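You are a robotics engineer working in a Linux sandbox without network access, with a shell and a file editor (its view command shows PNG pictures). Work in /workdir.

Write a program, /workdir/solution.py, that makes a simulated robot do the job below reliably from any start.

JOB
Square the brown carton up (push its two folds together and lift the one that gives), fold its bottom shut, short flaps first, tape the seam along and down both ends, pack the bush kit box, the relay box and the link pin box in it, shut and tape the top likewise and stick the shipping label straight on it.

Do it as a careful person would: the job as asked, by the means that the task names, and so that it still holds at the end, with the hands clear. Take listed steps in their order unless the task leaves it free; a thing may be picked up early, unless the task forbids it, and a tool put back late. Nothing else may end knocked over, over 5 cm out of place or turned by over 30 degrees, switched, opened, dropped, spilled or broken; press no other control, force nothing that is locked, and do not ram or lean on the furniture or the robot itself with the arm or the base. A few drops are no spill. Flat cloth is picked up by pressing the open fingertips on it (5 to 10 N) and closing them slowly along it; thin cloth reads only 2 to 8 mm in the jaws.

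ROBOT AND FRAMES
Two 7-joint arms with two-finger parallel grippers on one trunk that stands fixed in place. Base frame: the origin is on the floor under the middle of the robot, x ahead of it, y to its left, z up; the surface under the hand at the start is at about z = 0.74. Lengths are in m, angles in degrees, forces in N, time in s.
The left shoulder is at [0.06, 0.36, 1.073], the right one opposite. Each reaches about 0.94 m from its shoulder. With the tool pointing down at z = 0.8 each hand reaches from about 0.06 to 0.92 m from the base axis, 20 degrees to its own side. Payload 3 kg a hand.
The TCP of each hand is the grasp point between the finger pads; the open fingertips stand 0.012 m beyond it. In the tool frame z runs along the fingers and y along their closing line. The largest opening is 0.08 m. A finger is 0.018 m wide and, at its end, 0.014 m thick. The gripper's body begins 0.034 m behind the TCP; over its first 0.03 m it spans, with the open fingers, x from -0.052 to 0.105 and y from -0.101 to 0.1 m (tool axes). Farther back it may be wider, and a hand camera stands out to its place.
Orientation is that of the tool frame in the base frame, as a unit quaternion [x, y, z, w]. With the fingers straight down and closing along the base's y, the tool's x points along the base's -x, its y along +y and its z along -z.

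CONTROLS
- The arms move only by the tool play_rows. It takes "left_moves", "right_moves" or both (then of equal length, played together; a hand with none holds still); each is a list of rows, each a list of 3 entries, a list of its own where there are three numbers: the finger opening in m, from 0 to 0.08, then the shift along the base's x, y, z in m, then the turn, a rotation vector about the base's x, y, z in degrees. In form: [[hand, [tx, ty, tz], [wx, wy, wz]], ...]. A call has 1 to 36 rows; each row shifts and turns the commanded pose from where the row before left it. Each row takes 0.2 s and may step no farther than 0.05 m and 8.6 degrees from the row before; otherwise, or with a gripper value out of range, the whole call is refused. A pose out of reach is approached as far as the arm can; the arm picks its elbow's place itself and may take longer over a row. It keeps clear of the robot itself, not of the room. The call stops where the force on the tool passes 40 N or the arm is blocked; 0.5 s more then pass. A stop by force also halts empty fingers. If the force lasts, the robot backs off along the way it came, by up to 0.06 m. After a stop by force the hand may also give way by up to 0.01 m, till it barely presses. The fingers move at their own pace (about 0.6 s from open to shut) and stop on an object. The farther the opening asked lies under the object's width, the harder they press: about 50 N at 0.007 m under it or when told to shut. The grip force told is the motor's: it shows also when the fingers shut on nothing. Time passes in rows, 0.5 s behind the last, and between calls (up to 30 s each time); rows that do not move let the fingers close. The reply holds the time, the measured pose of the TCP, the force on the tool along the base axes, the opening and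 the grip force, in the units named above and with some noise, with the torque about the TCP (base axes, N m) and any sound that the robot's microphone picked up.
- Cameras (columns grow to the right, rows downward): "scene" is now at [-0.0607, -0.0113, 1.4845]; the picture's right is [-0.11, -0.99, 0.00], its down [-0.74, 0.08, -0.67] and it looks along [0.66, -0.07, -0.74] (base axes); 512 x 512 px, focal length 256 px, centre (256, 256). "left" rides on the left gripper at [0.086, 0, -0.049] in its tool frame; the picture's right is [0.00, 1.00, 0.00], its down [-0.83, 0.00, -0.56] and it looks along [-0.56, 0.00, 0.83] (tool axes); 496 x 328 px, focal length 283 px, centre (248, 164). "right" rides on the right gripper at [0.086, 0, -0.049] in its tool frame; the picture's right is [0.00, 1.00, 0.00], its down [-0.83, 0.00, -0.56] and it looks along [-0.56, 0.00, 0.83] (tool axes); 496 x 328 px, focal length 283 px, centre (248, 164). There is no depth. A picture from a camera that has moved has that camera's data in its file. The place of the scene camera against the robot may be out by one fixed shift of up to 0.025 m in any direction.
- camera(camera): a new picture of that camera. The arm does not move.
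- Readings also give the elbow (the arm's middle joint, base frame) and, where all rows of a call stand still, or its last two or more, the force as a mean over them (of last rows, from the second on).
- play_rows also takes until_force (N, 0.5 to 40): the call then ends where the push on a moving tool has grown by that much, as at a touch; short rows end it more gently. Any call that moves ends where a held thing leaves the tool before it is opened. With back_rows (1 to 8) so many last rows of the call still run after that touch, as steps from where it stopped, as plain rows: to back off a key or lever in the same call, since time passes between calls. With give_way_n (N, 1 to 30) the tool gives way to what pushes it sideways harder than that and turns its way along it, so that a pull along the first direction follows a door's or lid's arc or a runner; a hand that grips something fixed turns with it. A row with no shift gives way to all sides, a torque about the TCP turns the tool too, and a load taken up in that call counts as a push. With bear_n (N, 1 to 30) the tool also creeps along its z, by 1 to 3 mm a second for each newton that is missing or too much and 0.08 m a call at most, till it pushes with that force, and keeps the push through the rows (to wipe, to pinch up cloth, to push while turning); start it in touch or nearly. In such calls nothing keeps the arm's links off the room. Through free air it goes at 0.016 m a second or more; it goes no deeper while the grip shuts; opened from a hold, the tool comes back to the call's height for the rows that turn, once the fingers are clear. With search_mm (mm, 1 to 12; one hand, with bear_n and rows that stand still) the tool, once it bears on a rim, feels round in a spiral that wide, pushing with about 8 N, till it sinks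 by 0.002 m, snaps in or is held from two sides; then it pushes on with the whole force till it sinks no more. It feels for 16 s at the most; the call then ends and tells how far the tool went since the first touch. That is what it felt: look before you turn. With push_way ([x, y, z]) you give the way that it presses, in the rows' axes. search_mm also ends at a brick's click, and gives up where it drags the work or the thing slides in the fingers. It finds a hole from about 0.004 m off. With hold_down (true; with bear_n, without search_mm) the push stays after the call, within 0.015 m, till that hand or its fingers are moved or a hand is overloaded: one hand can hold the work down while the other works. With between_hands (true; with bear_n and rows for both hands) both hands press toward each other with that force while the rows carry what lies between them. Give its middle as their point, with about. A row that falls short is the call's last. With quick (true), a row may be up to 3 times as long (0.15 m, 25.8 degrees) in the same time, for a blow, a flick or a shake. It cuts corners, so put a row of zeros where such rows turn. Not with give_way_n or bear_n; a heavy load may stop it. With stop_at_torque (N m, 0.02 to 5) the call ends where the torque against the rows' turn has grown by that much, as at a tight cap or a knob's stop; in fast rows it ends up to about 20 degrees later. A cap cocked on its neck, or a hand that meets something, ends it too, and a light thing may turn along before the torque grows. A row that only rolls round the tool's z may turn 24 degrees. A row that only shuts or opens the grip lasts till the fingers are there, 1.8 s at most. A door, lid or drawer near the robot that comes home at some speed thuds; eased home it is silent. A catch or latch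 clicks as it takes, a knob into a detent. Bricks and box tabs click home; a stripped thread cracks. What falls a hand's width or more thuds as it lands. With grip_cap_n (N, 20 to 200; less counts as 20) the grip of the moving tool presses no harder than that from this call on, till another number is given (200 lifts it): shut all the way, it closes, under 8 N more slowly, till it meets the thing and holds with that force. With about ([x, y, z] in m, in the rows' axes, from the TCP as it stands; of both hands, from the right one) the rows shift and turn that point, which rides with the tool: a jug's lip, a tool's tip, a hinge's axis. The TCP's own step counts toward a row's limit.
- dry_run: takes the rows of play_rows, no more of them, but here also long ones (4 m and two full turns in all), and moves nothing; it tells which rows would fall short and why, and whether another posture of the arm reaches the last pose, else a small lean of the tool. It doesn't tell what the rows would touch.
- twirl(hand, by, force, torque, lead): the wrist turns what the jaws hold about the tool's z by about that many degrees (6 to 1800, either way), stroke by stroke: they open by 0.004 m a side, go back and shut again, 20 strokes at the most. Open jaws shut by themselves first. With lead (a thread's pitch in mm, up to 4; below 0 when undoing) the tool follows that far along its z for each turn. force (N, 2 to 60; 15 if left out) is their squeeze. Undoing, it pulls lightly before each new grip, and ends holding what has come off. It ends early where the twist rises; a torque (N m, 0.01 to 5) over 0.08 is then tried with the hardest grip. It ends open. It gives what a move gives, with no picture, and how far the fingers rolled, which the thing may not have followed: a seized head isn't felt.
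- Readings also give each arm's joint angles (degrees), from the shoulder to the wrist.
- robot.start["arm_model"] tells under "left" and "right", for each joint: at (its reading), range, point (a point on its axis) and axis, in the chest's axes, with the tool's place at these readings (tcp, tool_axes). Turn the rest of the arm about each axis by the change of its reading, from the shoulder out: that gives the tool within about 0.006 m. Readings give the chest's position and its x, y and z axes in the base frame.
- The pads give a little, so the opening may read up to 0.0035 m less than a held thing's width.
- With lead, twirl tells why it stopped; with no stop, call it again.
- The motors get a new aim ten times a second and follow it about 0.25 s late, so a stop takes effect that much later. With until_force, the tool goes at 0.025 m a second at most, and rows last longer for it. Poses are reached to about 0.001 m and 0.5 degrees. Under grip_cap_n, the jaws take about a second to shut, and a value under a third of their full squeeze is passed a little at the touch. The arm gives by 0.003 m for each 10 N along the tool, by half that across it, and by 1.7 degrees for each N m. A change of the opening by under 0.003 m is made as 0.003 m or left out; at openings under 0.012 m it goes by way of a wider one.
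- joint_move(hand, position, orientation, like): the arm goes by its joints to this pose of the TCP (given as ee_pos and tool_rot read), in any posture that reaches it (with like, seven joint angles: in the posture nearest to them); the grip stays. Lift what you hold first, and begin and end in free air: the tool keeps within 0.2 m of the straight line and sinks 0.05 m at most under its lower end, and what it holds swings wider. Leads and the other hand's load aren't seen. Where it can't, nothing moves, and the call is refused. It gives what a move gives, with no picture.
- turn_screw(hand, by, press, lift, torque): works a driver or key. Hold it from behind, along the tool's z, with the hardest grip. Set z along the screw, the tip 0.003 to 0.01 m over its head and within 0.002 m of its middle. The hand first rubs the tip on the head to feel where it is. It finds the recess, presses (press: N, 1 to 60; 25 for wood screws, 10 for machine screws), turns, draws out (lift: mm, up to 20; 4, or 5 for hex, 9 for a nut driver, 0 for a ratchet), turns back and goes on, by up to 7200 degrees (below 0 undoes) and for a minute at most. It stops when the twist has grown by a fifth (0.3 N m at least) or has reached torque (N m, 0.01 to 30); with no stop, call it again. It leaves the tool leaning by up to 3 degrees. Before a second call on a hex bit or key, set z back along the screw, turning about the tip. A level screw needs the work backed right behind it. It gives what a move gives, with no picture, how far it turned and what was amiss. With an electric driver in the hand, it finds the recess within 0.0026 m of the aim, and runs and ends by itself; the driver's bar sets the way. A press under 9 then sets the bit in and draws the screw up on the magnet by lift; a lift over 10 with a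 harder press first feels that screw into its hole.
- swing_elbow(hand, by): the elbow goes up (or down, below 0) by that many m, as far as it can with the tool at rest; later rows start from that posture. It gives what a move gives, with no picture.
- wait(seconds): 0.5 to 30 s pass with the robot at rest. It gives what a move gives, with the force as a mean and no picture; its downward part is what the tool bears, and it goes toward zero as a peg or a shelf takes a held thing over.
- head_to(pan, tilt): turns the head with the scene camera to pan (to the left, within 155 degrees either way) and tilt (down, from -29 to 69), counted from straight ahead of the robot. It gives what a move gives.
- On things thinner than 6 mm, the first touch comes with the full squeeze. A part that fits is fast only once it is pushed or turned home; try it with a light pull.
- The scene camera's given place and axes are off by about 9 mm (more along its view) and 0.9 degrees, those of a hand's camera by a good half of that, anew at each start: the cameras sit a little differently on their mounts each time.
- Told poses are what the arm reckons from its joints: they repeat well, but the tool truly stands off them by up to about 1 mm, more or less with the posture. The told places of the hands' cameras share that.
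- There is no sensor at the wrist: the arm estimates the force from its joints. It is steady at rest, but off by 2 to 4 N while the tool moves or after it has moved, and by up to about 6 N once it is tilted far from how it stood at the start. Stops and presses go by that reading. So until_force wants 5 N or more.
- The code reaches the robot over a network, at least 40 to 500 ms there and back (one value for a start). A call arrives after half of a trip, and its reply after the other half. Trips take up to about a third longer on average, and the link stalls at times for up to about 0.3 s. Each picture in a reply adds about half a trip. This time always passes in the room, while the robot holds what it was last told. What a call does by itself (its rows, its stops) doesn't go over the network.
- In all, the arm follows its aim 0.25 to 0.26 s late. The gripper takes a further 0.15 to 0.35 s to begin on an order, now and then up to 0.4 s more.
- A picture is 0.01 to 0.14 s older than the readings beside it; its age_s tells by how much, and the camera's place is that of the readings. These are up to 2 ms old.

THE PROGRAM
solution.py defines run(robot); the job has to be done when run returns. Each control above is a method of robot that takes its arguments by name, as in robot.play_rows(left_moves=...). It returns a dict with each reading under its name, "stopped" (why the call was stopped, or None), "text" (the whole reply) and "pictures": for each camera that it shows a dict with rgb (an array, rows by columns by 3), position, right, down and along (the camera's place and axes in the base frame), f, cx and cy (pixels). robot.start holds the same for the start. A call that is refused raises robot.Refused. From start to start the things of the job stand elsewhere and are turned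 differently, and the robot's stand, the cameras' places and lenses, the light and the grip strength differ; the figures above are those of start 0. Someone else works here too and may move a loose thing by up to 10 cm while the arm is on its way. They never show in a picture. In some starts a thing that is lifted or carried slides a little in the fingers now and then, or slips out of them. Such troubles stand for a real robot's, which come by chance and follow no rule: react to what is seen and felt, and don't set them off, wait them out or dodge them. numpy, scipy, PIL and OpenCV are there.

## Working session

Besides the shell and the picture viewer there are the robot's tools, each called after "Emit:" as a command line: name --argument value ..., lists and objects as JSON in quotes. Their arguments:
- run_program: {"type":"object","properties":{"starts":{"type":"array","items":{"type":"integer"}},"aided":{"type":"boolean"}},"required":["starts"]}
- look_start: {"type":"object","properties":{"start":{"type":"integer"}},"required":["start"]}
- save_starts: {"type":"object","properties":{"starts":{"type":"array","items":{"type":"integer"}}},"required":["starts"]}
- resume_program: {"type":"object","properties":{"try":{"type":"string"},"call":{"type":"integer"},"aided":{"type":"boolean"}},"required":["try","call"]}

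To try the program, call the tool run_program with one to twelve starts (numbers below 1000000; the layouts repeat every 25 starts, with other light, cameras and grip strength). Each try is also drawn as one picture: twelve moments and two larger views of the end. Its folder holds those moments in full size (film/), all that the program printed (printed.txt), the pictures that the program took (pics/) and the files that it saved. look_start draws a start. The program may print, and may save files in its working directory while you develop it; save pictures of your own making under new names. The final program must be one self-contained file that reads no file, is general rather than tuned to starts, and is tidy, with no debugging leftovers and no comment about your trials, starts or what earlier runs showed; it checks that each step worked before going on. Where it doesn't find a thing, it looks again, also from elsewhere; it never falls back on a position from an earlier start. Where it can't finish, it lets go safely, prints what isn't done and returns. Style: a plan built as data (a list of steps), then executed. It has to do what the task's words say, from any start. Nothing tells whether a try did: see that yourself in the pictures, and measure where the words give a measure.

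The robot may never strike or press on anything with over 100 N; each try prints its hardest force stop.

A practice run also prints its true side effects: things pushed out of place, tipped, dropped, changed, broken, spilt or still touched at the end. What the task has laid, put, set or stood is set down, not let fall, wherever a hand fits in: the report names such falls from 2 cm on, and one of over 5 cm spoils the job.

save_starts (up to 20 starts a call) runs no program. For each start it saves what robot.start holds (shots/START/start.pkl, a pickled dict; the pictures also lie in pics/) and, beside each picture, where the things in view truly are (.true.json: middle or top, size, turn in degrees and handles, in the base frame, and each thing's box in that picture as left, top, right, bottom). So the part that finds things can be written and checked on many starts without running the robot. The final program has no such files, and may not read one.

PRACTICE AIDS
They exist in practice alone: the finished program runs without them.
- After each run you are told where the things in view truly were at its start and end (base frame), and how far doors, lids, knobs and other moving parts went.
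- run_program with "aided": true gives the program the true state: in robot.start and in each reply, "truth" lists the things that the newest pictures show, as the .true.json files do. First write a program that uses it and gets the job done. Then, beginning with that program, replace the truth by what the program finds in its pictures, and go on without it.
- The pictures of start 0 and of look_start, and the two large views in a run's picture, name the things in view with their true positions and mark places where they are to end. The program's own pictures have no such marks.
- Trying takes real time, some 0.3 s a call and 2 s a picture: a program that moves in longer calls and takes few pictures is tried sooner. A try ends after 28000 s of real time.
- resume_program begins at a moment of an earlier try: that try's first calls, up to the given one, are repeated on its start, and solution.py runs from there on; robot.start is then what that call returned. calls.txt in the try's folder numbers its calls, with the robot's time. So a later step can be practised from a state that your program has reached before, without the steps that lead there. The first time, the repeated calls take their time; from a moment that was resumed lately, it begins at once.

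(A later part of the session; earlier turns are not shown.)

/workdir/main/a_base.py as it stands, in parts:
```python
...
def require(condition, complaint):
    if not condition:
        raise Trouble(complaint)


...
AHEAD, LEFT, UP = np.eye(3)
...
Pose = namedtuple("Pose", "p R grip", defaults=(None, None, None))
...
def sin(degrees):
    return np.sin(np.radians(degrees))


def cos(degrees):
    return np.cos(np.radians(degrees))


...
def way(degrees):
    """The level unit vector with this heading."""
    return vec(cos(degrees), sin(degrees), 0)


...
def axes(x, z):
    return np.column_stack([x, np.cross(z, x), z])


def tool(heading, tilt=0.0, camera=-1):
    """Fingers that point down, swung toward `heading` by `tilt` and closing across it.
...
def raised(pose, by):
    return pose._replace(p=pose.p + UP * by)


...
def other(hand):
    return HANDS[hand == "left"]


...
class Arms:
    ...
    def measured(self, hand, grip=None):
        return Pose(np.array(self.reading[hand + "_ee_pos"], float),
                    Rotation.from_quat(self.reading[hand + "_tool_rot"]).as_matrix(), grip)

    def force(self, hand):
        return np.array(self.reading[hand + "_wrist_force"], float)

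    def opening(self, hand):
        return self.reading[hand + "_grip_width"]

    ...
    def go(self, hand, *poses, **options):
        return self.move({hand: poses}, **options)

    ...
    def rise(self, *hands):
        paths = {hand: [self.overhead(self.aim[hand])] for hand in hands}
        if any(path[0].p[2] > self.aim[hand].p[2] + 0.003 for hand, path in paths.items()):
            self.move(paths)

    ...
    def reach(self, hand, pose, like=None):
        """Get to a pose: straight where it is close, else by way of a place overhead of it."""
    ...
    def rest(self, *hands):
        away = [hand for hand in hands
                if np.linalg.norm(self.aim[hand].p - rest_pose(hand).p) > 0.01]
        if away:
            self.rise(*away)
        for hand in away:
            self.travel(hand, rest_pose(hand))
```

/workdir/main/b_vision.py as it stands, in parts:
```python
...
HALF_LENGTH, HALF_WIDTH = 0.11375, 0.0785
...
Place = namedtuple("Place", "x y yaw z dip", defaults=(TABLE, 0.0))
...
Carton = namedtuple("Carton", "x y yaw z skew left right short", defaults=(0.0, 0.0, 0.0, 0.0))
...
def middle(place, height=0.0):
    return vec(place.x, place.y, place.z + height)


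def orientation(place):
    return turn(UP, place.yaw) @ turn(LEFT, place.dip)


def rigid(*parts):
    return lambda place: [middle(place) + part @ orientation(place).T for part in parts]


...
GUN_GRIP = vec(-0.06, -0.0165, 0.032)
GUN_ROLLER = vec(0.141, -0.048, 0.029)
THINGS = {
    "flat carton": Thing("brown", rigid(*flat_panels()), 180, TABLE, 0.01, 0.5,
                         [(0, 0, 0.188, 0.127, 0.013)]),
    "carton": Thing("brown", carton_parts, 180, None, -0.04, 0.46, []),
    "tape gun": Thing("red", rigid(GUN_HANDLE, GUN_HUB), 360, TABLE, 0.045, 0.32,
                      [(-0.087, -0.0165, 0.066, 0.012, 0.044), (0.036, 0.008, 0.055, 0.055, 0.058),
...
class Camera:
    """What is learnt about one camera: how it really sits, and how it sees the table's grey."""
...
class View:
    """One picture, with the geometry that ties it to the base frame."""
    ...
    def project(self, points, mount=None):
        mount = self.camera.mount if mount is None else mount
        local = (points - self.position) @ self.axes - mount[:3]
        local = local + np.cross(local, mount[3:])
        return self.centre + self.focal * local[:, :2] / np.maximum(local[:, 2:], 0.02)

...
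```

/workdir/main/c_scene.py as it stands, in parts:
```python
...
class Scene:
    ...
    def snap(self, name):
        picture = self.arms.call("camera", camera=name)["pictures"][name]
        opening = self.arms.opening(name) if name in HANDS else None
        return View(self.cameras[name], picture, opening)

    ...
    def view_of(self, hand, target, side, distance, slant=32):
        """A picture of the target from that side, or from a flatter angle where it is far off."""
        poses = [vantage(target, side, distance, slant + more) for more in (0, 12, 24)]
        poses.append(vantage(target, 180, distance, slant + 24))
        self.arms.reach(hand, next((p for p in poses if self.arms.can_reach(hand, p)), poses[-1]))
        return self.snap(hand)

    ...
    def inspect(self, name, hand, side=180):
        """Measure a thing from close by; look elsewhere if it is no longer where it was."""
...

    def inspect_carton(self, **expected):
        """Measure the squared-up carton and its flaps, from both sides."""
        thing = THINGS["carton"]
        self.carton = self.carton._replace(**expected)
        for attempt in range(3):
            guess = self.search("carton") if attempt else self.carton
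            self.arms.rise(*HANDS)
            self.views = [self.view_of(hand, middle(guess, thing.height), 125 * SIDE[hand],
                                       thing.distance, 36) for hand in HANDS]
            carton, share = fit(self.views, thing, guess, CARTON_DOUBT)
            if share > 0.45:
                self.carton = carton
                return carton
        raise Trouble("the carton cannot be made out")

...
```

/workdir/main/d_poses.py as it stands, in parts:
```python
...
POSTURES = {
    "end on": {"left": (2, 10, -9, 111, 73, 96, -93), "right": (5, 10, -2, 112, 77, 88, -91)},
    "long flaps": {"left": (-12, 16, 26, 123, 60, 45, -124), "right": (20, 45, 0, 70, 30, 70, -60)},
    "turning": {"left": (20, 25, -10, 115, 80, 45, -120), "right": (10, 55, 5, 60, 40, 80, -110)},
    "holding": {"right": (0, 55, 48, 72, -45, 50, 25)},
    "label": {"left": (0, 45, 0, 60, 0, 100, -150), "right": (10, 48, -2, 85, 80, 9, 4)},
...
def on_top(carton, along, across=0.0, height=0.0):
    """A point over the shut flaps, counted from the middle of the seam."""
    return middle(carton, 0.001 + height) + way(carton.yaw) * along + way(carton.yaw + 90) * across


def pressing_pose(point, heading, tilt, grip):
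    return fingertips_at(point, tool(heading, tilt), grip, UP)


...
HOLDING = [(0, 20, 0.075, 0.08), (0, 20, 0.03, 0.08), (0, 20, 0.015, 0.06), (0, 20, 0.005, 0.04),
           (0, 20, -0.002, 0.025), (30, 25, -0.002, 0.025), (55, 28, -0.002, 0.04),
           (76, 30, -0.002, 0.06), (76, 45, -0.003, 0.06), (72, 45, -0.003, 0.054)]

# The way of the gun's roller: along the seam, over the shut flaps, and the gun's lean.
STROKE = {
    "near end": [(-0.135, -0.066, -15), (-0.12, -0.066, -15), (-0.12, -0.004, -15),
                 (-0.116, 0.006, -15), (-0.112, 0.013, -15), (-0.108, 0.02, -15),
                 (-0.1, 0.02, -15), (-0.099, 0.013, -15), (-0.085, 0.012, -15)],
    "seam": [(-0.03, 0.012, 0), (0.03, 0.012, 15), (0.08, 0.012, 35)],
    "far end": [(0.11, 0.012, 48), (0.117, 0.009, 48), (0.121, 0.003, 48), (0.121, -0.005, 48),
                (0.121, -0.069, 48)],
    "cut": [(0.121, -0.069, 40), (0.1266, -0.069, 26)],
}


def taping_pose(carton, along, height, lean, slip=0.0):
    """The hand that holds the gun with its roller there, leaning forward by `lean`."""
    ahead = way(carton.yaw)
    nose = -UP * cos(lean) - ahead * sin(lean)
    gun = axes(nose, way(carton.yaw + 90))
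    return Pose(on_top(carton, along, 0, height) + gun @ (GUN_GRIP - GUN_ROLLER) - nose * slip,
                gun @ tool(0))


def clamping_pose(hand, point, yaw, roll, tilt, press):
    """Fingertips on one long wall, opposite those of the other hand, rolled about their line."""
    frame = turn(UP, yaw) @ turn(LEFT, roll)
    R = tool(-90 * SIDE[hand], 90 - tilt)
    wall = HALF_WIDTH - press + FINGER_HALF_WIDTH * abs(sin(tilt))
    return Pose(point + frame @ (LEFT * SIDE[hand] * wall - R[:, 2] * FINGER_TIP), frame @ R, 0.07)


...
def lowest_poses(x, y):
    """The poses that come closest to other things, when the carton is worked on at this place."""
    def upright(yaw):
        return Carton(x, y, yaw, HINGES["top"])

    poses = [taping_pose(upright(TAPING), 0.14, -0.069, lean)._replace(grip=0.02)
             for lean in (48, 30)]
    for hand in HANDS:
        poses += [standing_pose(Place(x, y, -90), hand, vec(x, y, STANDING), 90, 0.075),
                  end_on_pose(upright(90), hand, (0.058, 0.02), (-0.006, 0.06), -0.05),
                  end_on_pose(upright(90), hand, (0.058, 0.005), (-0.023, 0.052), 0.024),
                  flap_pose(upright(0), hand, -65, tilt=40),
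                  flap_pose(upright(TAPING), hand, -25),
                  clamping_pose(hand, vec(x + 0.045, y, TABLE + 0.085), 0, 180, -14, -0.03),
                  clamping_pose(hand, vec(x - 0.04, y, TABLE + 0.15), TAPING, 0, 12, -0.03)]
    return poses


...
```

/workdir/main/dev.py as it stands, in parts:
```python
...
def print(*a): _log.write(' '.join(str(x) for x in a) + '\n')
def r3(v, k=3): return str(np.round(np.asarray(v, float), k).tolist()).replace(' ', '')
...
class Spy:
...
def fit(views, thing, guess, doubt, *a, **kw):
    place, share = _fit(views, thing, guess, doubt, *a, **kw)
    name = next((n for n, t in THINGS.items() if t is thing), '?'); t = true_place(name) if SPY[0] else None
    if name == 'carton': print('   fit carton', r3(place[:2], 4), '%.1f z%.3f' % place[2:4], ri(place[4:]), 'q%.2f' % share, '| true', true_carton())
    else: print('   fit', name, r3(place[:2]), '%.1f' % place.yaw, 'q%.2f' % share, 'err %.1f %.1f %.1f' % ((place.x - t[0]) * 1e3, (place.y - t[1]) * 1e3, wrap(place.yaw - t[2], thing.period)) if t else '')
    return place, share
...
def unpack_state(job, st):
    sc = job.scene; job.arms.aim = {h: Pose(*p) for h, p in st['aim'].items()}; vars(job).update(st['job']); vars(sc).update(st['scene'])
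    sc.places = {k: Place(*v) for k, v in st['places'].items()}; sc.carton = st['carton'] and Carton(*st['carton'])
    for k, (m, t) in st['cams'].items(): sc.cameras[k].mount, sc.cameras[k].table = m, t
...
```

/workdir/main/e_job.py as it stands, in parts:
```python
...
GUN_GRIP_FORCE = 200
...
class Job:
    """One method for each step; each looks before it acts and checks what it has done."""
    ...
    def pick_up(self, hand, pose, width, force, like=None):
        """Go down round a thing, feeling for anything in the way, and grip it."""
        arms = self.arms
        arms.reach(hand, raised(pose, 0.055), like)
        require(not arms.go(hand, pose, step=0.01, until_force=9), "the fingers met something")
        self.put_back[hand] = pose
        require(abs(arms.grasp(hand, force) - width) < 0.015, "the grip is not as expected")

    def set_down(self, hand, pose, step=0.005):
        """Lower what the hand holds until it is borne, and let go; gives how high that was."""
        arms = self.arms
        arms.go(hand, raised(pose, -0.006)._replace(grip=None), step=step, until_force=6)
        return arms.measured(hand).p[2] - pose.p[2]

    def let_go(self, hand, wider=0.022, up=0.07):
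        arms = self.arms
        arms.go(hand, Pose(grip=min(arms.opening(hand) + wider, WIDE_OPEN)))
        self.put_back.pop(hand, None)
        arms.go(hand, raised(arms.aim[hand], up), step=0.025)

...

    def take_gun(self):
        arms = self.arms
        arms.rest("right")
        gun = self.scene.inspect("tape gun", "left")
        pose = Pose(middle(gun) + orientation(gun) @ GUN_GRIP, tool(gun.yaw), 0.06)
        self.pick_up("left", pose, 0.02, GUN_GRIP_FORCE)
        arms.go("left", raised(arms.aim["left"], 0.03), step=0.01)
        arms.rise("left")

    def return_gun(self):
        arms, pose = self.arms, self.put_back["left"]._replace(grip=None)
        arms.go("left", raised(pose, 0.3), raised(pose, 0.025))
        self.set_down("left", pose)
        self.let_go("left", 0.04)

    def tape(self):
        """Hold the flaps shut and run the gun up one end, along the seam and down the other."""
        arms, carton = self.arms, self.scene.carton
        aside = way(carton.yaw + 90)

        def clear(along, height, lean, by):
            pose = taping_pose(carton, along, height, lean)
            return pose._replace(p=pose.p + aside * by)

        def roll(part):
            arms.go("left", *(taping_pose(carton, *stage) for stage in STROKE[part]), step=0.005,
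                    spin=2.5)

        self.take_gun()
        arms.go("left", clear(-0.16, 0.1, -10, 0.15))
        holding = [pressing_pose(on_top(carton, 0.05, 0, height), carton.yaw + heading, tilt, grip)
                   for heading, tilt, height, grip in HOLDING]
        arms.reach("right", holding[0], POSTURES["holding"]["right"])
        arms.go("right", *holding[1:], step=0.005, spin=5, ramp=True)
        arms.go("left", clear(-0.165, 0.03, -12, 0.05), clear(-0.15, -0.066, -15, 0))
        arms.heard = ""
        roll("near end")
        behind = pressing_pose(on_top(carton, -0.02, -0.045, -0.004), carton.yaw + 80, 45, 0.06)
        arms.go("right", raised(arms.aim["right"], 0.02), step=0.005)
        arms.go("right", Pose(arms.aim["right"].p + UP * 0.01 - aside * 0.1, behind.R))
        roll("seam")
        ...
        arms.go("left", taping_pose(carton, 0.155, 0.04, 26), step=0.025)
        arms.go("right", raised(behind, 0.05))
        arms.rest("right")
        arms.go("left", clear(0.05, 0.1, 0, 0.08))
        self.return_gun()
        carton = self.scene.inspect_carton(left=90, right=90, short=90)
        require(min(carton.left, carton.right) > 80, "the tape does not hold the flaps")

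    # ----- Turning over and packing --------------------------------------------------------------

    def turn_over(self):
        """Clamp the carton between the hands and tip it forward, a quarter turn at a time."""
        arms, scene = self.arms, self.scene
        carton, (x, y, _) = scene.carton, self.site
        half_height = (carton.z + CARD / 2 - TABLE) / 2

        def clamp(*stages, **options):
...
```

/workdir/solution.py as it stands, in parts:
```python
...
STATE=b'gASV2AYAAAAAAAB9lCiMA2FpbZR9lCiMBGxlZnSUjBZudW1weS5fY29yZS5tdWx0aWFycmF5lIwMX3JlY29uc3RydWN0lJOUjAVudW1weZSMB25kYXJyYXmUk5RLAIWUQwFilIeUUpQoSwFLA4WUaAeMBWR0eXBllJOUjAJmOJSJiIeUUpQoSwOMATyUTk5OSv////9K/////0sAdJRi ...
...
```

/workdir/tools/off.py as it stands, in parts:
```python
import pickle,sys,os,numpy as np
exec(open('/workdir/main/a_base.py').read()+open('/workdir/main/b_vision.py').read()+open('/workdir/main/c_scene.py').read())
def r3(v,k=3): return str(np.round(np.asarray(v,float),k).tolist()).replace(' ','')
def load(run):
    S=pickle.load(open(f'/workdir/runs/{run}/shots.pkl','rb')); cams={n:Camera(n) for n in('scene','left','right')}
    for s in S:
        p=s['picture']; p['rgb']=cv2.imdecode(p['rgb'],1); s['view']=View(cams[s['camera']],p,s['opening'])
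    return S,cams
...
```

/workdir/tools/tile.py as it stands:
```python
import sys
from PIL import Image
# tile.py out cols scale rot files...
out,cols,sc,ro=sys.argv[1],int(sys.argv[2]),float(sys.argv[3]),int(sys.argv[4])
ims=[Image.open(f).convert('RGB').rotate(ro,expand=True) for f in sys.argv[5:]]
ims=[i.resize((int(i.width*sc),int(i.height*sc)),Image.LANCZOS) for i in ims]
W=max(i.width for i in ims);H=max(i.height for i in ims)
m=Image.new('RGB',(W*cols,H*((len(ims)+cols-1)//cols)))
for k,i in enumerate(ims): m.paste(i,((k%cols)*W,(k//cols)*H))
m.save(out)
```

```bash
cd /workdir; python - <<'EOF'
import re
def sub(f, a, b):
    s=open(f).read(); assert s.count(a)==1, (f,a,s.count(a)); open(f,'w').write(s.replace(a,b))
sub('main/b_vision.py','''def rigid(*parts):''','''def relative(pose, place):
    """A hand's pose in the frame of a thing."""
    return Pose((pose.p - middle(place)) @ orientation(place), orientation(place).T @ pose.R)


def absolute(hold, place):
    """The hand's pose that brings a thing, held like this, to a place."""
    return Pose(middle(place) + orientation(place) @ hold.p, orientation(place) @ hold.R)


def rigid(*parts):''')
sub('main/c_scene.py','''    def inspect_carton(self, **expected):''','''    def hold_on(self, name, hand, hold):
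        """The hand's pose in the frame of the thing that it holds, which may have slid."""
        require(self.arms.opening(hand) > 0.01, f"the {name} has slipped out")
        view, now = self.snap(hand), self.arms.measured(hand)
        back = hold.R @ now.R.T
        view.position, view.axes = hold.p + back @ (view.position - now.p), back @ view.axes
        place, share = fit([view], THINGS[name], Place(0, 0, 0, 0),
                           dict(x=0.01, y=0.001, yaw=1, z=0.005, dip=5))
        require(share > 0.4, f"the {name} has slid too far in the fingers")
        return relative(hold, place)

    def inspect_carton(self, **expected):''')
s=open('main/d_poses.py').read()
i=s.index("# The way of the gun's roller"); j=s.index("def clamping_pose")
s=s[:i]+'''# The way of the gun's roller: along the seam, over the shut flaps, and the gun's lean.
STROKE = {
    "before": [(-0.15, -0.06, -15), (-0.135, -0.06, -15)],
    "wall": [(-0.118, -0.06, -15)],
    "near end": [(-0.118, -0.004, -15), (-0.116, 0.006, -15), (-0.112, 0.013, -15),
                 (-0.108, 0.02, -15), (-0.1, 0.02, -15)],
    "top": [(-0.099, 0.013, -15), (-0.085, 0.012, -15)],
    "seam": [(-0.03, 0.012, 0), (0.03, 0.012, 15), (0.08, 0.012, 35)],
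    "far end": [(0.11, 0.012, 48), (0.117, 0.009, 48), (0.121, 0.003, 48), (0.121, -0.005, 48),
                (0.121, -0.06, 48)],
    "cut": [(0.121, -0.06, 40), (0.1266, -0.06, 26)],
}
GUN_HOLD = Pose(GUN_GRIP, tool(0))


def taping_pose(carton, along, height, lean, across=0.0, hold=GUN_HOLD):
    """The hand that holds the gun with its roller there, leaning forward by `lean`."""
    gun = axes(-UP * cos(lean) - way(carton.yaw) * sin(lean), way(carton.yaw + 90))
    return Pose(on_top(carton, along, across, height) + gun @ (hold.p - GUN_ROLLER), gun @ hold.R)


'''+s[j:]
s=s.replace("0.14, -0.069, lean","0.14, -0.06, lean")
open('main/d_poses.py','w').write(s)
s=open('main/e_job.py').read()
i=s.index("    def take_gun"); j=s.index("    # ----- Turning over")
s=s[:i]+'''    def take_gun(self):
        arms = self.arms
        arms.rest("right")
        gun = self.scene.inspect("tape gun", "left")
        self.pick_up("left", absolute(GUN_HOLD, gun)._replace(grip=0.06), 0.02, GUN_GRIP_FORCE)
        arms.go("left", raised(arms.aim["left"], 0.03), step=0.01)
        arms.rise("left")

    def return_gun(self):
        arms, pose = self.arms, self.put_back["left"]._replace(grip=None)
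        arms.go("left", raised(pose, 0.3), raised(pose, 0.025))
        self.set_down("left", pose)
        self.let_go("left", 0.04)

    def tape(self):
        """Hold the flaps shut and run the gun up one end, along the seam and down the other."""
        arms, scene, carton = self.arms, self.scene, self.scene.carton
        ahead, aside = way(carton.yaw), way(carton.yaw + 90)

        def roll(part):
            arms.go("left", *(taping_pose(carton, *stage, hold=hold) for stage in STROKE[part]),
                    step=0.005, spin=2.5)
            print(part, r3([arms.force("left") @ ahead, arms.force("left")[2]], 1), r3([arms.force("right") @ ahead, arms.force("right")[2]], 1))
            return arms.force("left")

        self.take_gun()
        scene.hold_on("tape gun", "left", GUN_HOLD)
        arms.go("left", taping_pose(carton, -0.16, 0.1, -10, 0.15))
        holding = [pressing_pose(on_top(carton, 0.05, 0, height), carton.yaw + heading, tilt, grip)
                   for heading, tilt, height, grip in HOLDING]
        arms.reach("right", holding[0], POSTURES["holding"]["right"])
        arms.go("right", *holding[1:], step=0.005, spin=5, ramp=True)
        arms.go("left", taping_pose(carton, -0.165, 0.03, -12, 0.05))
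        scene.hold_on("tape gun", "left", GUN_HOLD)
        hold = GUN_HOLD
        arms.heard = ""
        push = (roll("before") - roll("wall")) @ ahead
        shift = ahead * np.clip((6.5 - push) * 0.0012, -0.005, 0.006)
        print('shift', shift @ ahead)
        carton = carton._replace(x=carton.x + shift[0], y=carton.y + shift[1])
        roll("wall")
        roll("near end")
        roll("top")
        behind = pressing_pose(on_top(carton, -0.02, -0.045, -0.004), carton.yaw + 80, 45, 0.06)
        arms.go("right", raised(arms.aim["right"], 0.02), step=0.005)
        arms.go("right", Pose(arms.aim["right"].p + UP * 0.01 - aside * 0.1, behind.R))
        roll("seam")
        arms.go("right", raised(behind, 0.034))
        arms.go("right", behind, step=0.01)
        roll("far end")
        roll("cut")
        require("rip" in arms.heard, "no tape came off the roll")
        require("snap" in arms.heard, "the tape is not cut")
        arms.go("left", taping_pose(carton, 0.15, -0.056, 26), step=0.008)
        arms.go("left", taping_pose(carton, 0.155, 0.04, 26), step=0.025)
        arms.go("right", raised(behind, 0.05))
        arms.rest("right")
        arms.go("left", taping_pose(carton, 0.05, 0.1, 0, 0.08))
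        scene.hold_on("tape gun", "left", GUN_HOLD)
        self.return_gun()
        carton = self.scene.inspect_carton(left=90, right=90, short=90)
        require(min(carton.left, carton.right) > 80, "the tape does not hold the flaps")
        scene.view_of("left", on_top(carton, 0.11, 0, -0.02), 65, 0.28, 50)

'''+s[j:]
open('main/e_job.py','w').write(s)
sub('main/dev.py',"    if name == 'carton': print(","    if guess[:4] == (0, 0, 0, 0): print('   held', name, r3(np.array(place)[[0, 1, 3]] * 1e3, 1), r3([place.yaw, place.dip], 1), 'q%.2f' % share)\n    elif name == 'carton': print(")
EOF
tools/B from=060:9 last=9
```

```text
resume 060_start4 call 209 | calls.txt: 286 514.3 s camera
```

Emit:
resume_program --try "060_start4" --call 209 --aided true

```text
start 4: the program ran to its end; ended at 523 s after 51 calls; force stops 0; side effects: none; picture: runs/061_start4/film.png
truly, at the start (base frame, m): brown carton middle [0.74, 0.127, 0.742], turned -90.0 degrees; bush kit box middle [0.668, -0.238, 0.758], turned -120.0 degrees; brown carton inside top [0.695, 0.127, 0.818], turned -90.0 degrees; relay box middle [0.574, 0.24, 0.758], turned 89.0 degrees; link pin box middle [0.898, 0.127, 0.755], turned 98.0 degrees; shipping label middle [0.8, -0.292, 0.815], turned -70.0 degrees; brown carton right bottom flap middle [0.656, -0.058, 0.744], turned to -0.0 degrees (shut 90.0, open 0.0); label feeder middle [0.824, -0.284, 0.777], turned -70.0 degrees; brown carton back bottom flap middle [0.652, -0.023, 0.751], turned to 0.0 degrees (shut 90.0, open 0.0); brown carton right wall middle [0.741, -0.058, 0.744], turned to 2.0 degrees (shut 90.0, open 0.0); brown carton back wall middle [0.741, -0.022, 0.751], turned to 178.0 degrees (shut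 90.0, open 0.0); brown carton left bottom flap middle [0.655, 0.162, 0.748], turned to 0.0 degrees (shut 90.0, open 0.0); brown carton right top flap middle [0.826, -0.057, 0.744], turned to -0.0 degrees (shut 90.0, open 0.0); brown carton front bottom flap middle [0.651, 0.127, 0.742], turned to 0.0 degrees (shut 90.0, open 0.0); brown carton back top flap middle [0.829, -0.022, 0.751], turned to 0.0 degrees (shut 90.0, open 0.0); brown carton left wall middle [0.739, 0.163, 0.748], turned to 2.0 degrees (shut 90.0, open 0.0)
truly, at the end (base frame, m): brown carton middle [0.624, 0.115, 0.866], turned -155.0 degrees; bush kit box middle [0.66, -0.509, 0.758], turned -90.0 degrees; brown carton inside top [0.657, 0.045, 0.911], turned -155.0 degrees; relay box middle [0.66, 0.585, 0.758], turned 0.0 degrees; link pin box middle [0.761, 0.6, 0.755], turned 90.0 degrees; shipping label middle [0.8, -0.292, 0.815], turned -70.0 degrees; brown carton left bottom flap middle [0.724, 0.077, 0.913], turned to 89.7 degrees (shut 90.0, open 0.0); brown carton left wall middle [0.759, 0.093, 0.866], turned to 90.5 degrees (shut 90.0, open 0.0); brown carton front bottom flap middle [0.64, 0.08, 0.917], turned to 90.0 degrees (shut 90.0, open 0.0); brown carton back bottom flap middle [0.675, 0.011, 0.917], turned to 90.0 degrees (shut 90.0, open 0.0); brown carton left top flap middle [0.759, 0.093, 0.782], turned to 0.0 degrees (shut 90.0, open 0.0); brown carton back wall middle [0.691, -0.023, 0.866], turned to 89.5 degrees (shut 90.0, open 0.0); brown carton right bottom flap middle [0.591, 0.015, 0.913], turned to 89.7 degrees (shut 90.0, open 0.0); brown carton front top flap middle [0.624, 0.114, 0.778], turned to 1.4 degrees (shut 90.0, open 0.0); red tape gun middle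 [0.782, 0.403, 0.769], turned -6.0 degrees; brown carton right wall middle [0.557, -0.002, 0.866], turned to 90.5 degrees (shut 90.0, open 0.0)
truly, parts that move: brown carton right bottom flap turns from 90 (shut) to 0 (open) degrees: -0 at the start, -0 to 91.1 on the way, 89.7 at the end; brown carton back bottom flap turns from 90 (shut) to 0 (open) degrees: 0 at the start, -2.2 to 90 on the way, 90 at the end; brown carton right wall turns from 90 (shut) to 0 (open) degrees: 2 at the start, 2 to 92.4 on the way, 90.5 at the end; brown carton back wall turns from 90 (shut) to 0 (open) degrees: 178 at the start, 87.6 to 178 on the way, 89.5 at the end; brown carton left bottom flap turns from 90 (shut) to 0 (open) degrees: 0 at the start, 0 to 92.6 on the way, 89.7 at the end; brown carton right top flap turns from 90 (shut) to 0 (open) degrees: -0 at the start, -0 to -0 on the way, -0 at the end; brown carton front bottom flap turns from 90 (shut) to 0 (open) degrees: 0 at the start, -2.3 to 90 on the way, 90 at the end; brown carton back top flap turns from 90 (shut) to 0 (open) degrees: 0 at the start, 0 to 6.7 on the way, 0.9 at the end
```

```bash
cd /workdir; W=170 tools/L 40
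```

```text
/workdir/runs/061_start4/
[9] tape the bottom #209 t399 real 0
   fit tape gun [0.782,0.401] -5.8 q0.98 err -1.5 0.2 0.2
   held tape gun [0.4,-0.8,-1.3] [0.3,0.2] q1.00
   held tape gun [0.0,-0.1,-0.7] [0.3,-0.1] q1.00
before [0.0,-4.8] [-2.3,10.7]
wall [-4.4,-4.3] [-0.0,11.2]
shift 0.0024867773036809787
wall [-4.8,-4.1] [1.2,10.6]
   #230 heard rip, rip
near end [-0.6,-4.8] [-0.4,11.8]
top [-0.0,-1.1] [1.1,10.8]
   #234 heard rip, rip, rip, rip, rip
   #235 heard rip, rip, rip, rip
seam [-1.0,-1.6] [-0.2,0.7]
far end [4.0,-3.9] [-5.0,12.8]
   #239 heard snap
cut [13.7,4.4] [-7.8,12.6]
   held tape gun [0.1,-0.5,-0.8] [0.1,-0.1] q1.00
   fit carton [0.6576,0.0457] 26.2 z0.917 [2,102,89,88] q0.70 | true [0.657,0.045,0.911] -155 b:90,90,89,89 t:1,1,0,0 w89
end #260 t522 real 160
```

```bash
cd /workdir; ls runs/061_start4/pics; python tools/tile.py view/a.png 3 1 0 $(ls runs/061_start4/pics/*.png | tail -6)
```

```text
250_right.json
250_right.png
254_left.json
254_left.png
261_left.json
261_left.png
268_left.json
268_left.png
291_left.json
291_left.png
299_left.json
299_left.png
302_right.json
302_right.png
305_left.json
305_left.png
```

View /workdir/view/a.png

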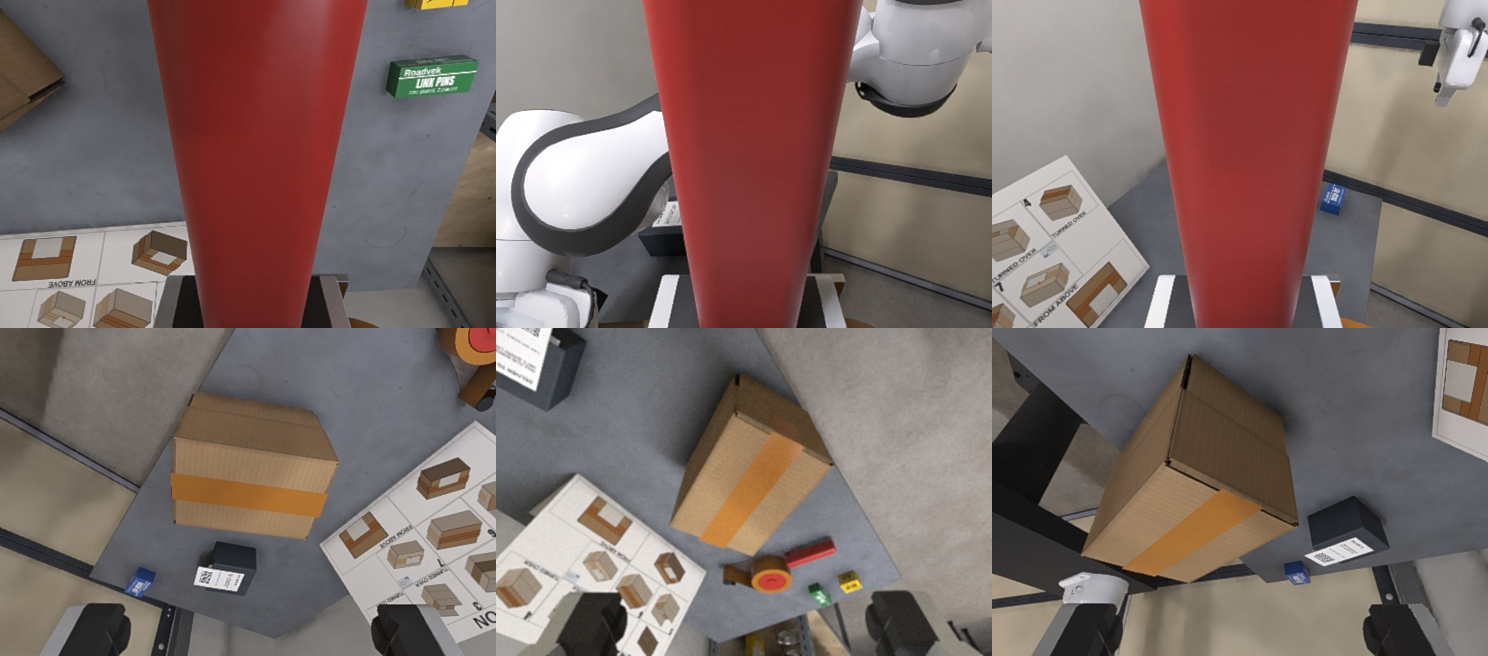

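```bash
cd /workdir; cat tools/off.py; cat > tools/unroll.py <<'EOF'
import sys; sys.path.insert(0,'/workdir/tools')
from off import *
import pickle,glob
run=sys.argv[1]; d=glob.glob(f'/workdir/runs/{run}*')[0]
st=pickle.load(open(d+'/state%s.pkl'%sys.argv[2],'rb')); c=Carton(*st['carton'])
shots=pickle.load(open(d+'/shots.pkl','rb'))
cams={k:Camera(k) for k in st['cams']}
for k,(m,t) in st['cams'].items(): cams[k].mount,cams[k].table=m,t
rows=[]
sel=[s for s in shots if s['n']<=st['n']][-int(sys.argv[3]):]
for s in sel:
    p=dict(s['picture']); p['rgb']=cv2.imdecode(p['rgb'],1); v=View(cams[s['camera']],p,s['opening'])
    u=np.arange(-0.21,0.21,0.0005); a=np.arange(-0.05,0.05,0.0005)
    U,A=np.meshgrid(u,a); L=HALF_LENGTH
    pts=middle(c,0.00175)+np.clip(U,-L,L)[...,None]*way(c.yaw)+A[...,None]*way(c.yaw+90)-np.maximum(abs(U)-L,0)[...,None]*UP
    px=v.project(pts.reshape(-1,3)).reshape(*U.shape,2)
    im=cv2.remap(np.ascontiguousarray(p['rgb']),np.float32(px),None,cv2.INTER_LINEAR)
    ch=cv2.remap(np.float32(v.chroma),np.float32(px),None,cv2.INTER_LINEAR); o=ch[...,0]-ch[...,2]
    g=np.uint8(np.clip(o*600,0,255)); im=np.hstack([im,np.dstack([g]*3)])
    for k in (0,1):
        for t in (-L-0.05,-L,L,L+0.05): x=int((t+0.21)/0.0005)+k*len(u); im[:25,x]=(255,0,0)
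    rows.append(im)
    mid=o[abs(a)<0.015].mean(0); side=o[abs(a)>0.033].mean(0)
    print(s['n'],s['camera'],'near',np.round((mid-side)[np.searchsorted(u,-L-np.arange(0.005,0.08,0.01))],2),'far',np.round((mid-side)[np.searchsorted(u,L+np.arange(0.005,0.08,0.01))],2),'top %.2f'%(mid-side)[abs(u)<0.1].mean())
cv2.imwrite('/workdir/view/a.png',cv2.resize(np.vstack(rows)[...,::-1],None,fx=0.8,fy=0.8,interpolation=cv2.INTER_AREA))
EOF
python tools/unroll.py 061 10 3
```

```text
import pickle,sys,os,numpy as np
exec(open('/workdir/main/a_base.py').read()+open('/workdir/main/b_vision.py').read()+open('/workdir/main/c_scene.py').read())
def r3(v,k=3): return str(np.round(np.asarray(v,float),k).tolist()).replace(' ','')
def load(run):
    S=pickle.load(open(f'/workdir/runs/{run}/shots.pkl','rb')); cams={n:Camera(n) for n in('scene','left','right')}
    for s in S:
        p=s['picture']; p['rgb']=cv2.imdecode(p['rgb'],1); s['view']=View(cams[s['camera']],p,s['opening'])
    return S,cams
def overlay(s,parts,k=2,col=(255,0,255),im=None):
    v=s['view']; im=cv2.resize(s['picture']['rgb'],None,fx=k,fy=k,interpolation=cv2.INTER_CUBIC) if im is None else im
    w,n=v.outline(parts)
    for p in (w@v.project(np.vstack(parts))+.5)*k-.5: cv2.circle(im,tuple((p*16).round().astype(int).tolist()),12,col,-1,cv2.LINE_AA,4)
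    return im
def save(ims,cols,name='/workdir/view/a.png'):
    h=max(i.shape[0] for i in ims); w=max(i.shape[1] for i in ims); ims=[np.pad(i,((0,h-i.shape[0]),(0,w-i.shape[1]),(0,0))) for i in ims]; ims+=[ims[0]*0]*(-len(ims)%cols)
    cv2.imwrite(name,np.vstack([np.hstack(ims[i:i+cols]) for i in range(0,len(ims),cols)])[...,::-1])
254 left near [ 0.19  0.22  0.13  0.02 -0.03 -0.08 -0.1  -0.1 ] far [ 0.22  0.18  0.07 -0.01 -0.06 -0.09 -0.1  -0.1 ] top 0.20
257 right near [ 0.07  0.04  0.03  0.03  0.03  0.03  0.01 -0.  ] far [ 0.22  0.18  0.17  0.13  0.08  0.04  0.01 -0.  ] top 0.17
260 left near [ 0.14  0.13  0.06  0.01 -0.03 -0.07 -0.08 -0.08] far [ 0.  0. -0. -0.  0.  0.  0. -0.] top 0.16
```

View /workdir/view/a.png

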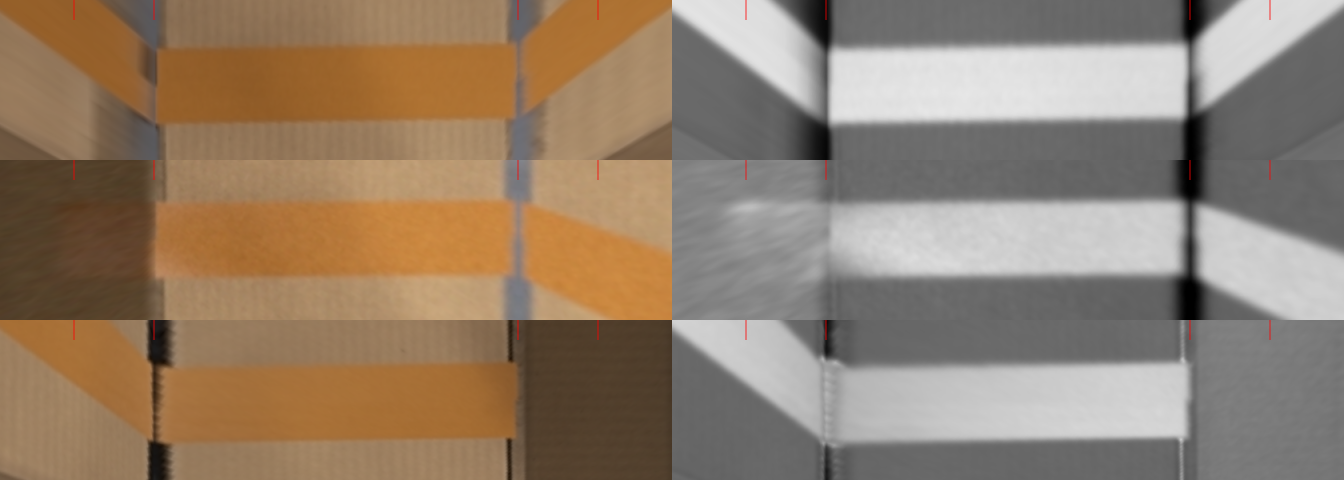

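```bash
cd /workdir; ls runs/040_start0/pics runs/061_start4/film| tr '\n' ' '; python - <<'EOF'
import cv2,numpy as np,glob
a=cv2.imread('runs/061_start4/pics/305_left.png')[20:260,90:330]; a=cv2.resize(np.uint8(255*(a/255.)**0.6),None,fx=2.2,fy=2.2,interpolation=cv2.INTER_CUBIC)
f=sorted(glob.glob('runs/061_start4/film/*'))
b=cv2.imread(f[7]); c=cv2.imread(f[8]); print(b.shape,f[7],f[8])
h=a.shape[0]
cv2.imwrite('view/a.png',np.hstack([a]+[cv2.resize(x,None,fx=h/x.shape[0],fy=h/x.shape[0])[:h] for x in (b,)]))
EOF
grep -n "" runs/061_start4/calls.txt | sed -n '232,246p' | cut -c1-100
```

```text
runs/040_start0/pics: 194_scene.json 194_scene.png 203_scene.json 203_scene.png 208_scene.json 208_scene.png 214_scene.json 214_scene.png 217_scene.json 217_scene.png 220_scene.json 220_scene.png 223_scene.json 223_scene.png 226_scene.json 226_scene.png 228_scene.json 228_scene.png 230_scene.json 230_scene.png  runs/061_start4/film: 00_285s.png 01_300s.png 02_317s.png 03_334s.png 04_352s.png 05_371s.png 06_393s.png 07_415s.png 08_442s.png 09_470s.png 10_497s.png 11_523s.png (400, 640, 3) runs/061_start4/film/07_415s.png runs/061_start4/film/08_442s.png
232:232 453.4 s play_rows
233:233 454.8 s play_rows
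234:234 462.9 s play_rows
235:235 470.3 s play_rows
236:236 471.7 s play_rows
237:237 473.4 s play_rows
238:238 480.6 s play_rows
239:239 484.5 s play_rows
240:240 485.9 s play_rows
241:241 487.5 s play_rows
242:242 488.7 s play_rows
243:243 490.3 s play_rows
244:244 494.6 s joint_move
245:245 496.8 s play_rows
246:246 497.2 s camera
```

View /workdir/view/a.png

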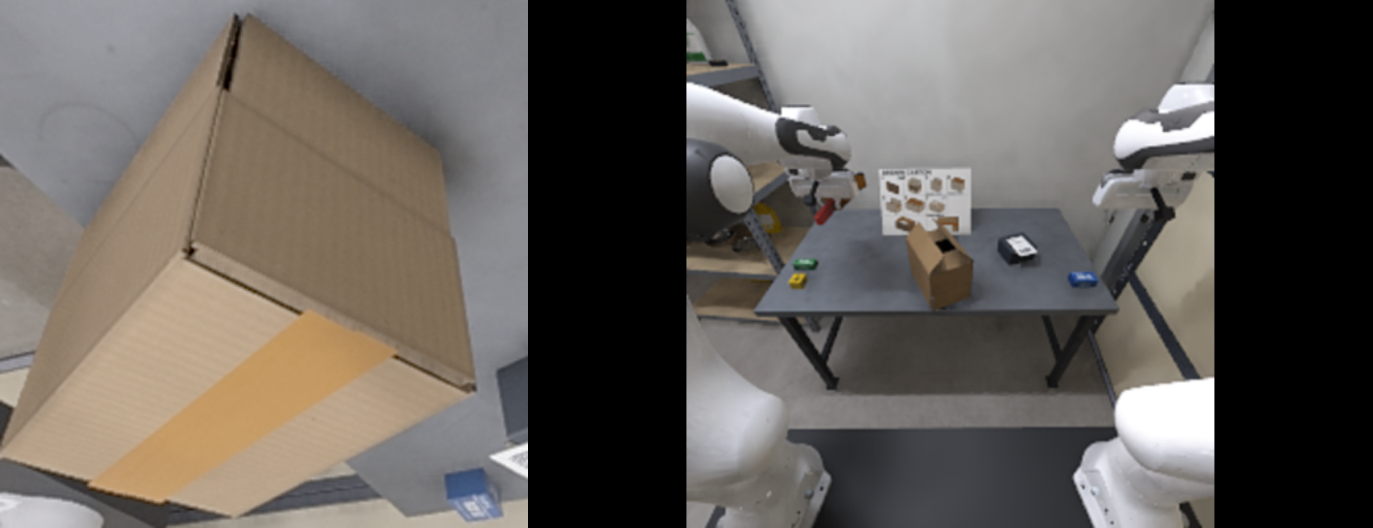

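```bash
cd /workdir; python - <<'EOF'
import cv2,numpy as np,glob
f=sorted(glob.glob('runs/040_start0/pics/*.png'))+sorted(glob.glob('runs/041_start0/pics/*.png'))[-2:]
ims=[cv2.resize(np.uint8(255*(cv2.imread(x)[130:260,150:280]/255.)**0.7),None,fx=1.8,fy=1.8,interpolation=cv2.INTER_CUBIC) for x in f]
ims+=[ims[0]*0]*(-len(ims)%6)
cv2.imwrite('view/a.png',np.vstack([np.hstack(ims[i:i+6]) for i in range(0,len(ims),6)]))
EOF
cut -c1-150 runs/038_start0/log.txt | tail -22
```

```text
SOUND ['heard: rip, rip, rip']
t3 s-0.030 h0.012 psi0 Fl d-1.2 z2.7 Tn-0.19; Fr d-1.4 z-2.8 [6, 7, 14, 122, 120, 56, 41]
SOUND ['heard: rip, rip, rip']
t4 s0.030 h0.012 psi15 Fl d-1.3 z3.9 Tn0.23; Fr d-1.8 z-2.0 [2, 20, 10, 104, 110, 58, 64]
SOUND ['heard: rip, rip, rip']
t5 s0.080 h0.012 psi35 Fl d-1.2 z-1.3 Tn0.33; Fr d-2.4 z-2.3 [0, 40, 8, 78, 100, 61, 94]
    C backB=90.1; C frontB=90.0; C inside@[0.699, 0.065, 0.911],-155.0,None; red tape gun@[0.81, 0.119, 1.075],-156.0,90
hold l F[-1, 3, -2] e[3, 1, 2] q[0, 40, 8, 78, 100, 61, 94]; r F[-6, 0, 13] e[0, -1, 4] q[-26, 76, 74, 83, -31, 54, -71];
SOUND ['heard: rip']
t6 s0.110 h0.012 psi48 Fl d1.0 z-3.0 Tn0.06; Fr d-5.4 z13.9 [0, 58, 6, 52, 95, 63, 116]
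    C backB=90.1; C frontB=90.0; C inside@[0.699, 0.065, 0.911],-155.0,None; red tape gun@[0.867, 0.145, 1.062],-156.0,90
c s0.117 h0.009 psi48 Fl d-0.5 z-6.3 Tn-0.26; Fr d-5.8 z13.6 [0, 60, 6, 49, 94, 63, 117]
c s0.121 h0.003 psi48 Fl d1.2 z-3.4 Tn-0.34; Fr d-5.8 z13.5 [0, 61, 6, 47, 94, 63, 118]
SOUND ['heard: rip']
c s0.121 h-0.005 psi48 Fl d4.1 z-5.8 Tn-0.77; Fr d-5.8 z13.5 [0, 62, 6, 46, 94, 63, 117]
w15 s0.121 h-0.015 psi48 Fl d3.4 z-5.6 Tn-0.84; Fr d-5.6 z13.4 [0, 63, 6, 46, 94, 63, 116]
    C backB=90.1; C frontB=90.0; C inside@[0.699, 0.065, 0.911],-155.0,None; red tape gun@[0.877, 0.15, 1.033],-156.0,90
w30 s0.121 h-0.030 psi48 Fl d1.4 z-6.1 Tn-0.70; Fr d-5.8 z13.5 [0, 65, 6, 45, 94, 63, 115]
    C backB=90.1; C frontB=90.0; C inside@[0.699, 0.065, 0.911],-155.0,None; red tape gun@[0.878, 0.15, 1.018],-156.0,90
SOUND ['heard: rip']
w50 s0.121 h-0.050 psi48 Fl d3.0 z-6.0 Tn-0.88; Fr d-5.9 z13.5 [0, 66, 7, 45, 95, 63, 114]
    C backB=90.1; C frontB=90.0; C inside@[0.699, 0.065, 0.911],-155.0,None; red tape gun@[0.877, 0.15, 0.998],-156.0,90
```

View /workdir/view/a.png

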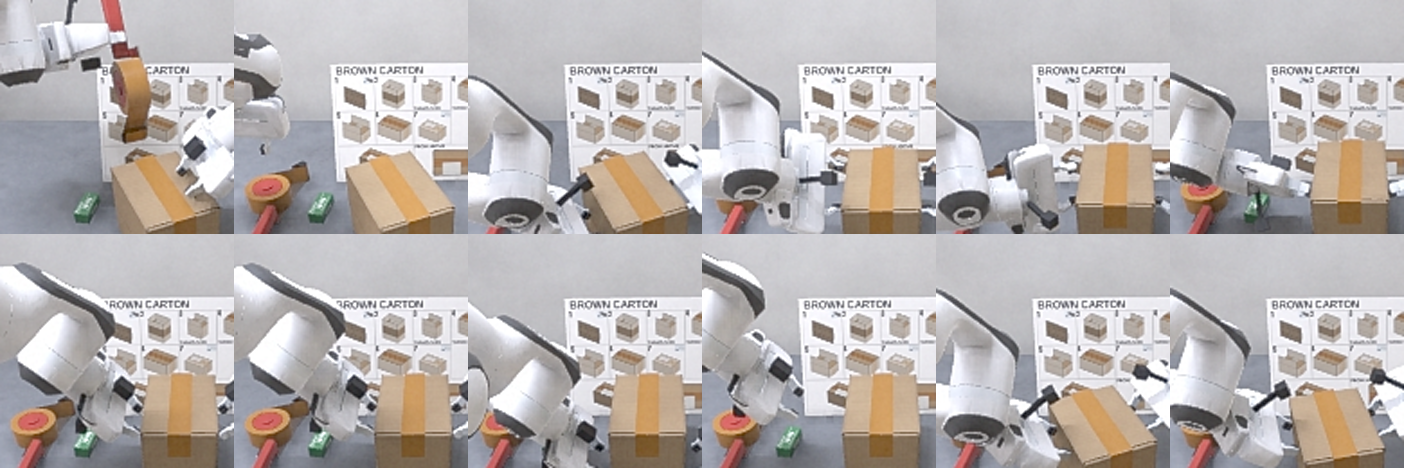

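```bash
cd /workdir; mkdir -p x; cat > x/t1.py <<'EOF'
def run(robot):
    st = pickle.loads(base64.b64decode(STATE)); SPY[0] = robot = Spy(robot, 237); job = Job(robot); unpack_state(job, st)
    arms, scene = job.arms, job.scene; carton = scene.carton; ahead = way(carton.yaw)
    arms.aim['left'] = taping_pose(carton, 0.0825, 0.012, 35)._replace(grip=0.0)
    arms.aim['right'] = pressing_pose(on_top(carton, -0.0175, -0.045, -0.004), carton.yaw + 80, 45, 0.06)
    def to(s, h, lean, say=True):
        arms.heard = ''; arms.go('left', taping_pose(carton, s, h, lean), step=0.005, spin=2.5); f = arms.force('left')
        if say: print('%.4f %.3f %d' % (s, h, lean), r3([f @ ahead, f[2]], 1), 'T%.2f' % (np.array(arms.reading['left_ft_torque']) @ way(carton.yaw + 90)), 'q7 %d' % arms.reading['left_joint angles'][6], arms.heard[6:])
    Spy.verbose = False
    for st in [(0.1, 0.012, 44), (0.11, 0.012, 50), (0.116, 0.010, 50), (0.12, 0.005, 50), (0.121, 0, 50), (0.121, -0.01, 50), (0.121, -0.025, 50), (0.121, -0.04, 50), (0.121, -0.06, 50), (0.121, -0.06, 46), (0.121, -0.06, 43), (0.121, -0.06, 40), (0.121, -0.06, 37)]: to(*st)
    for lean in (48, 54):
        for s in (0.124, 0.121, 0.118):
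            to(0.135, -0.06, lean, False); to(0.135, -0.01, lean, False); to(s, -0.01, lean); to(s, -0.06, lean); to(s, -0.06, 37)
    to(0.15, -0.056, 37, False); to(0.155, 0.04, 30, False)
EOF
tools/B from=061:9 extra=x/t1.py
```

```text
resume 061_start4 call 209 | calls.txt: 260 522.9 s camera
```

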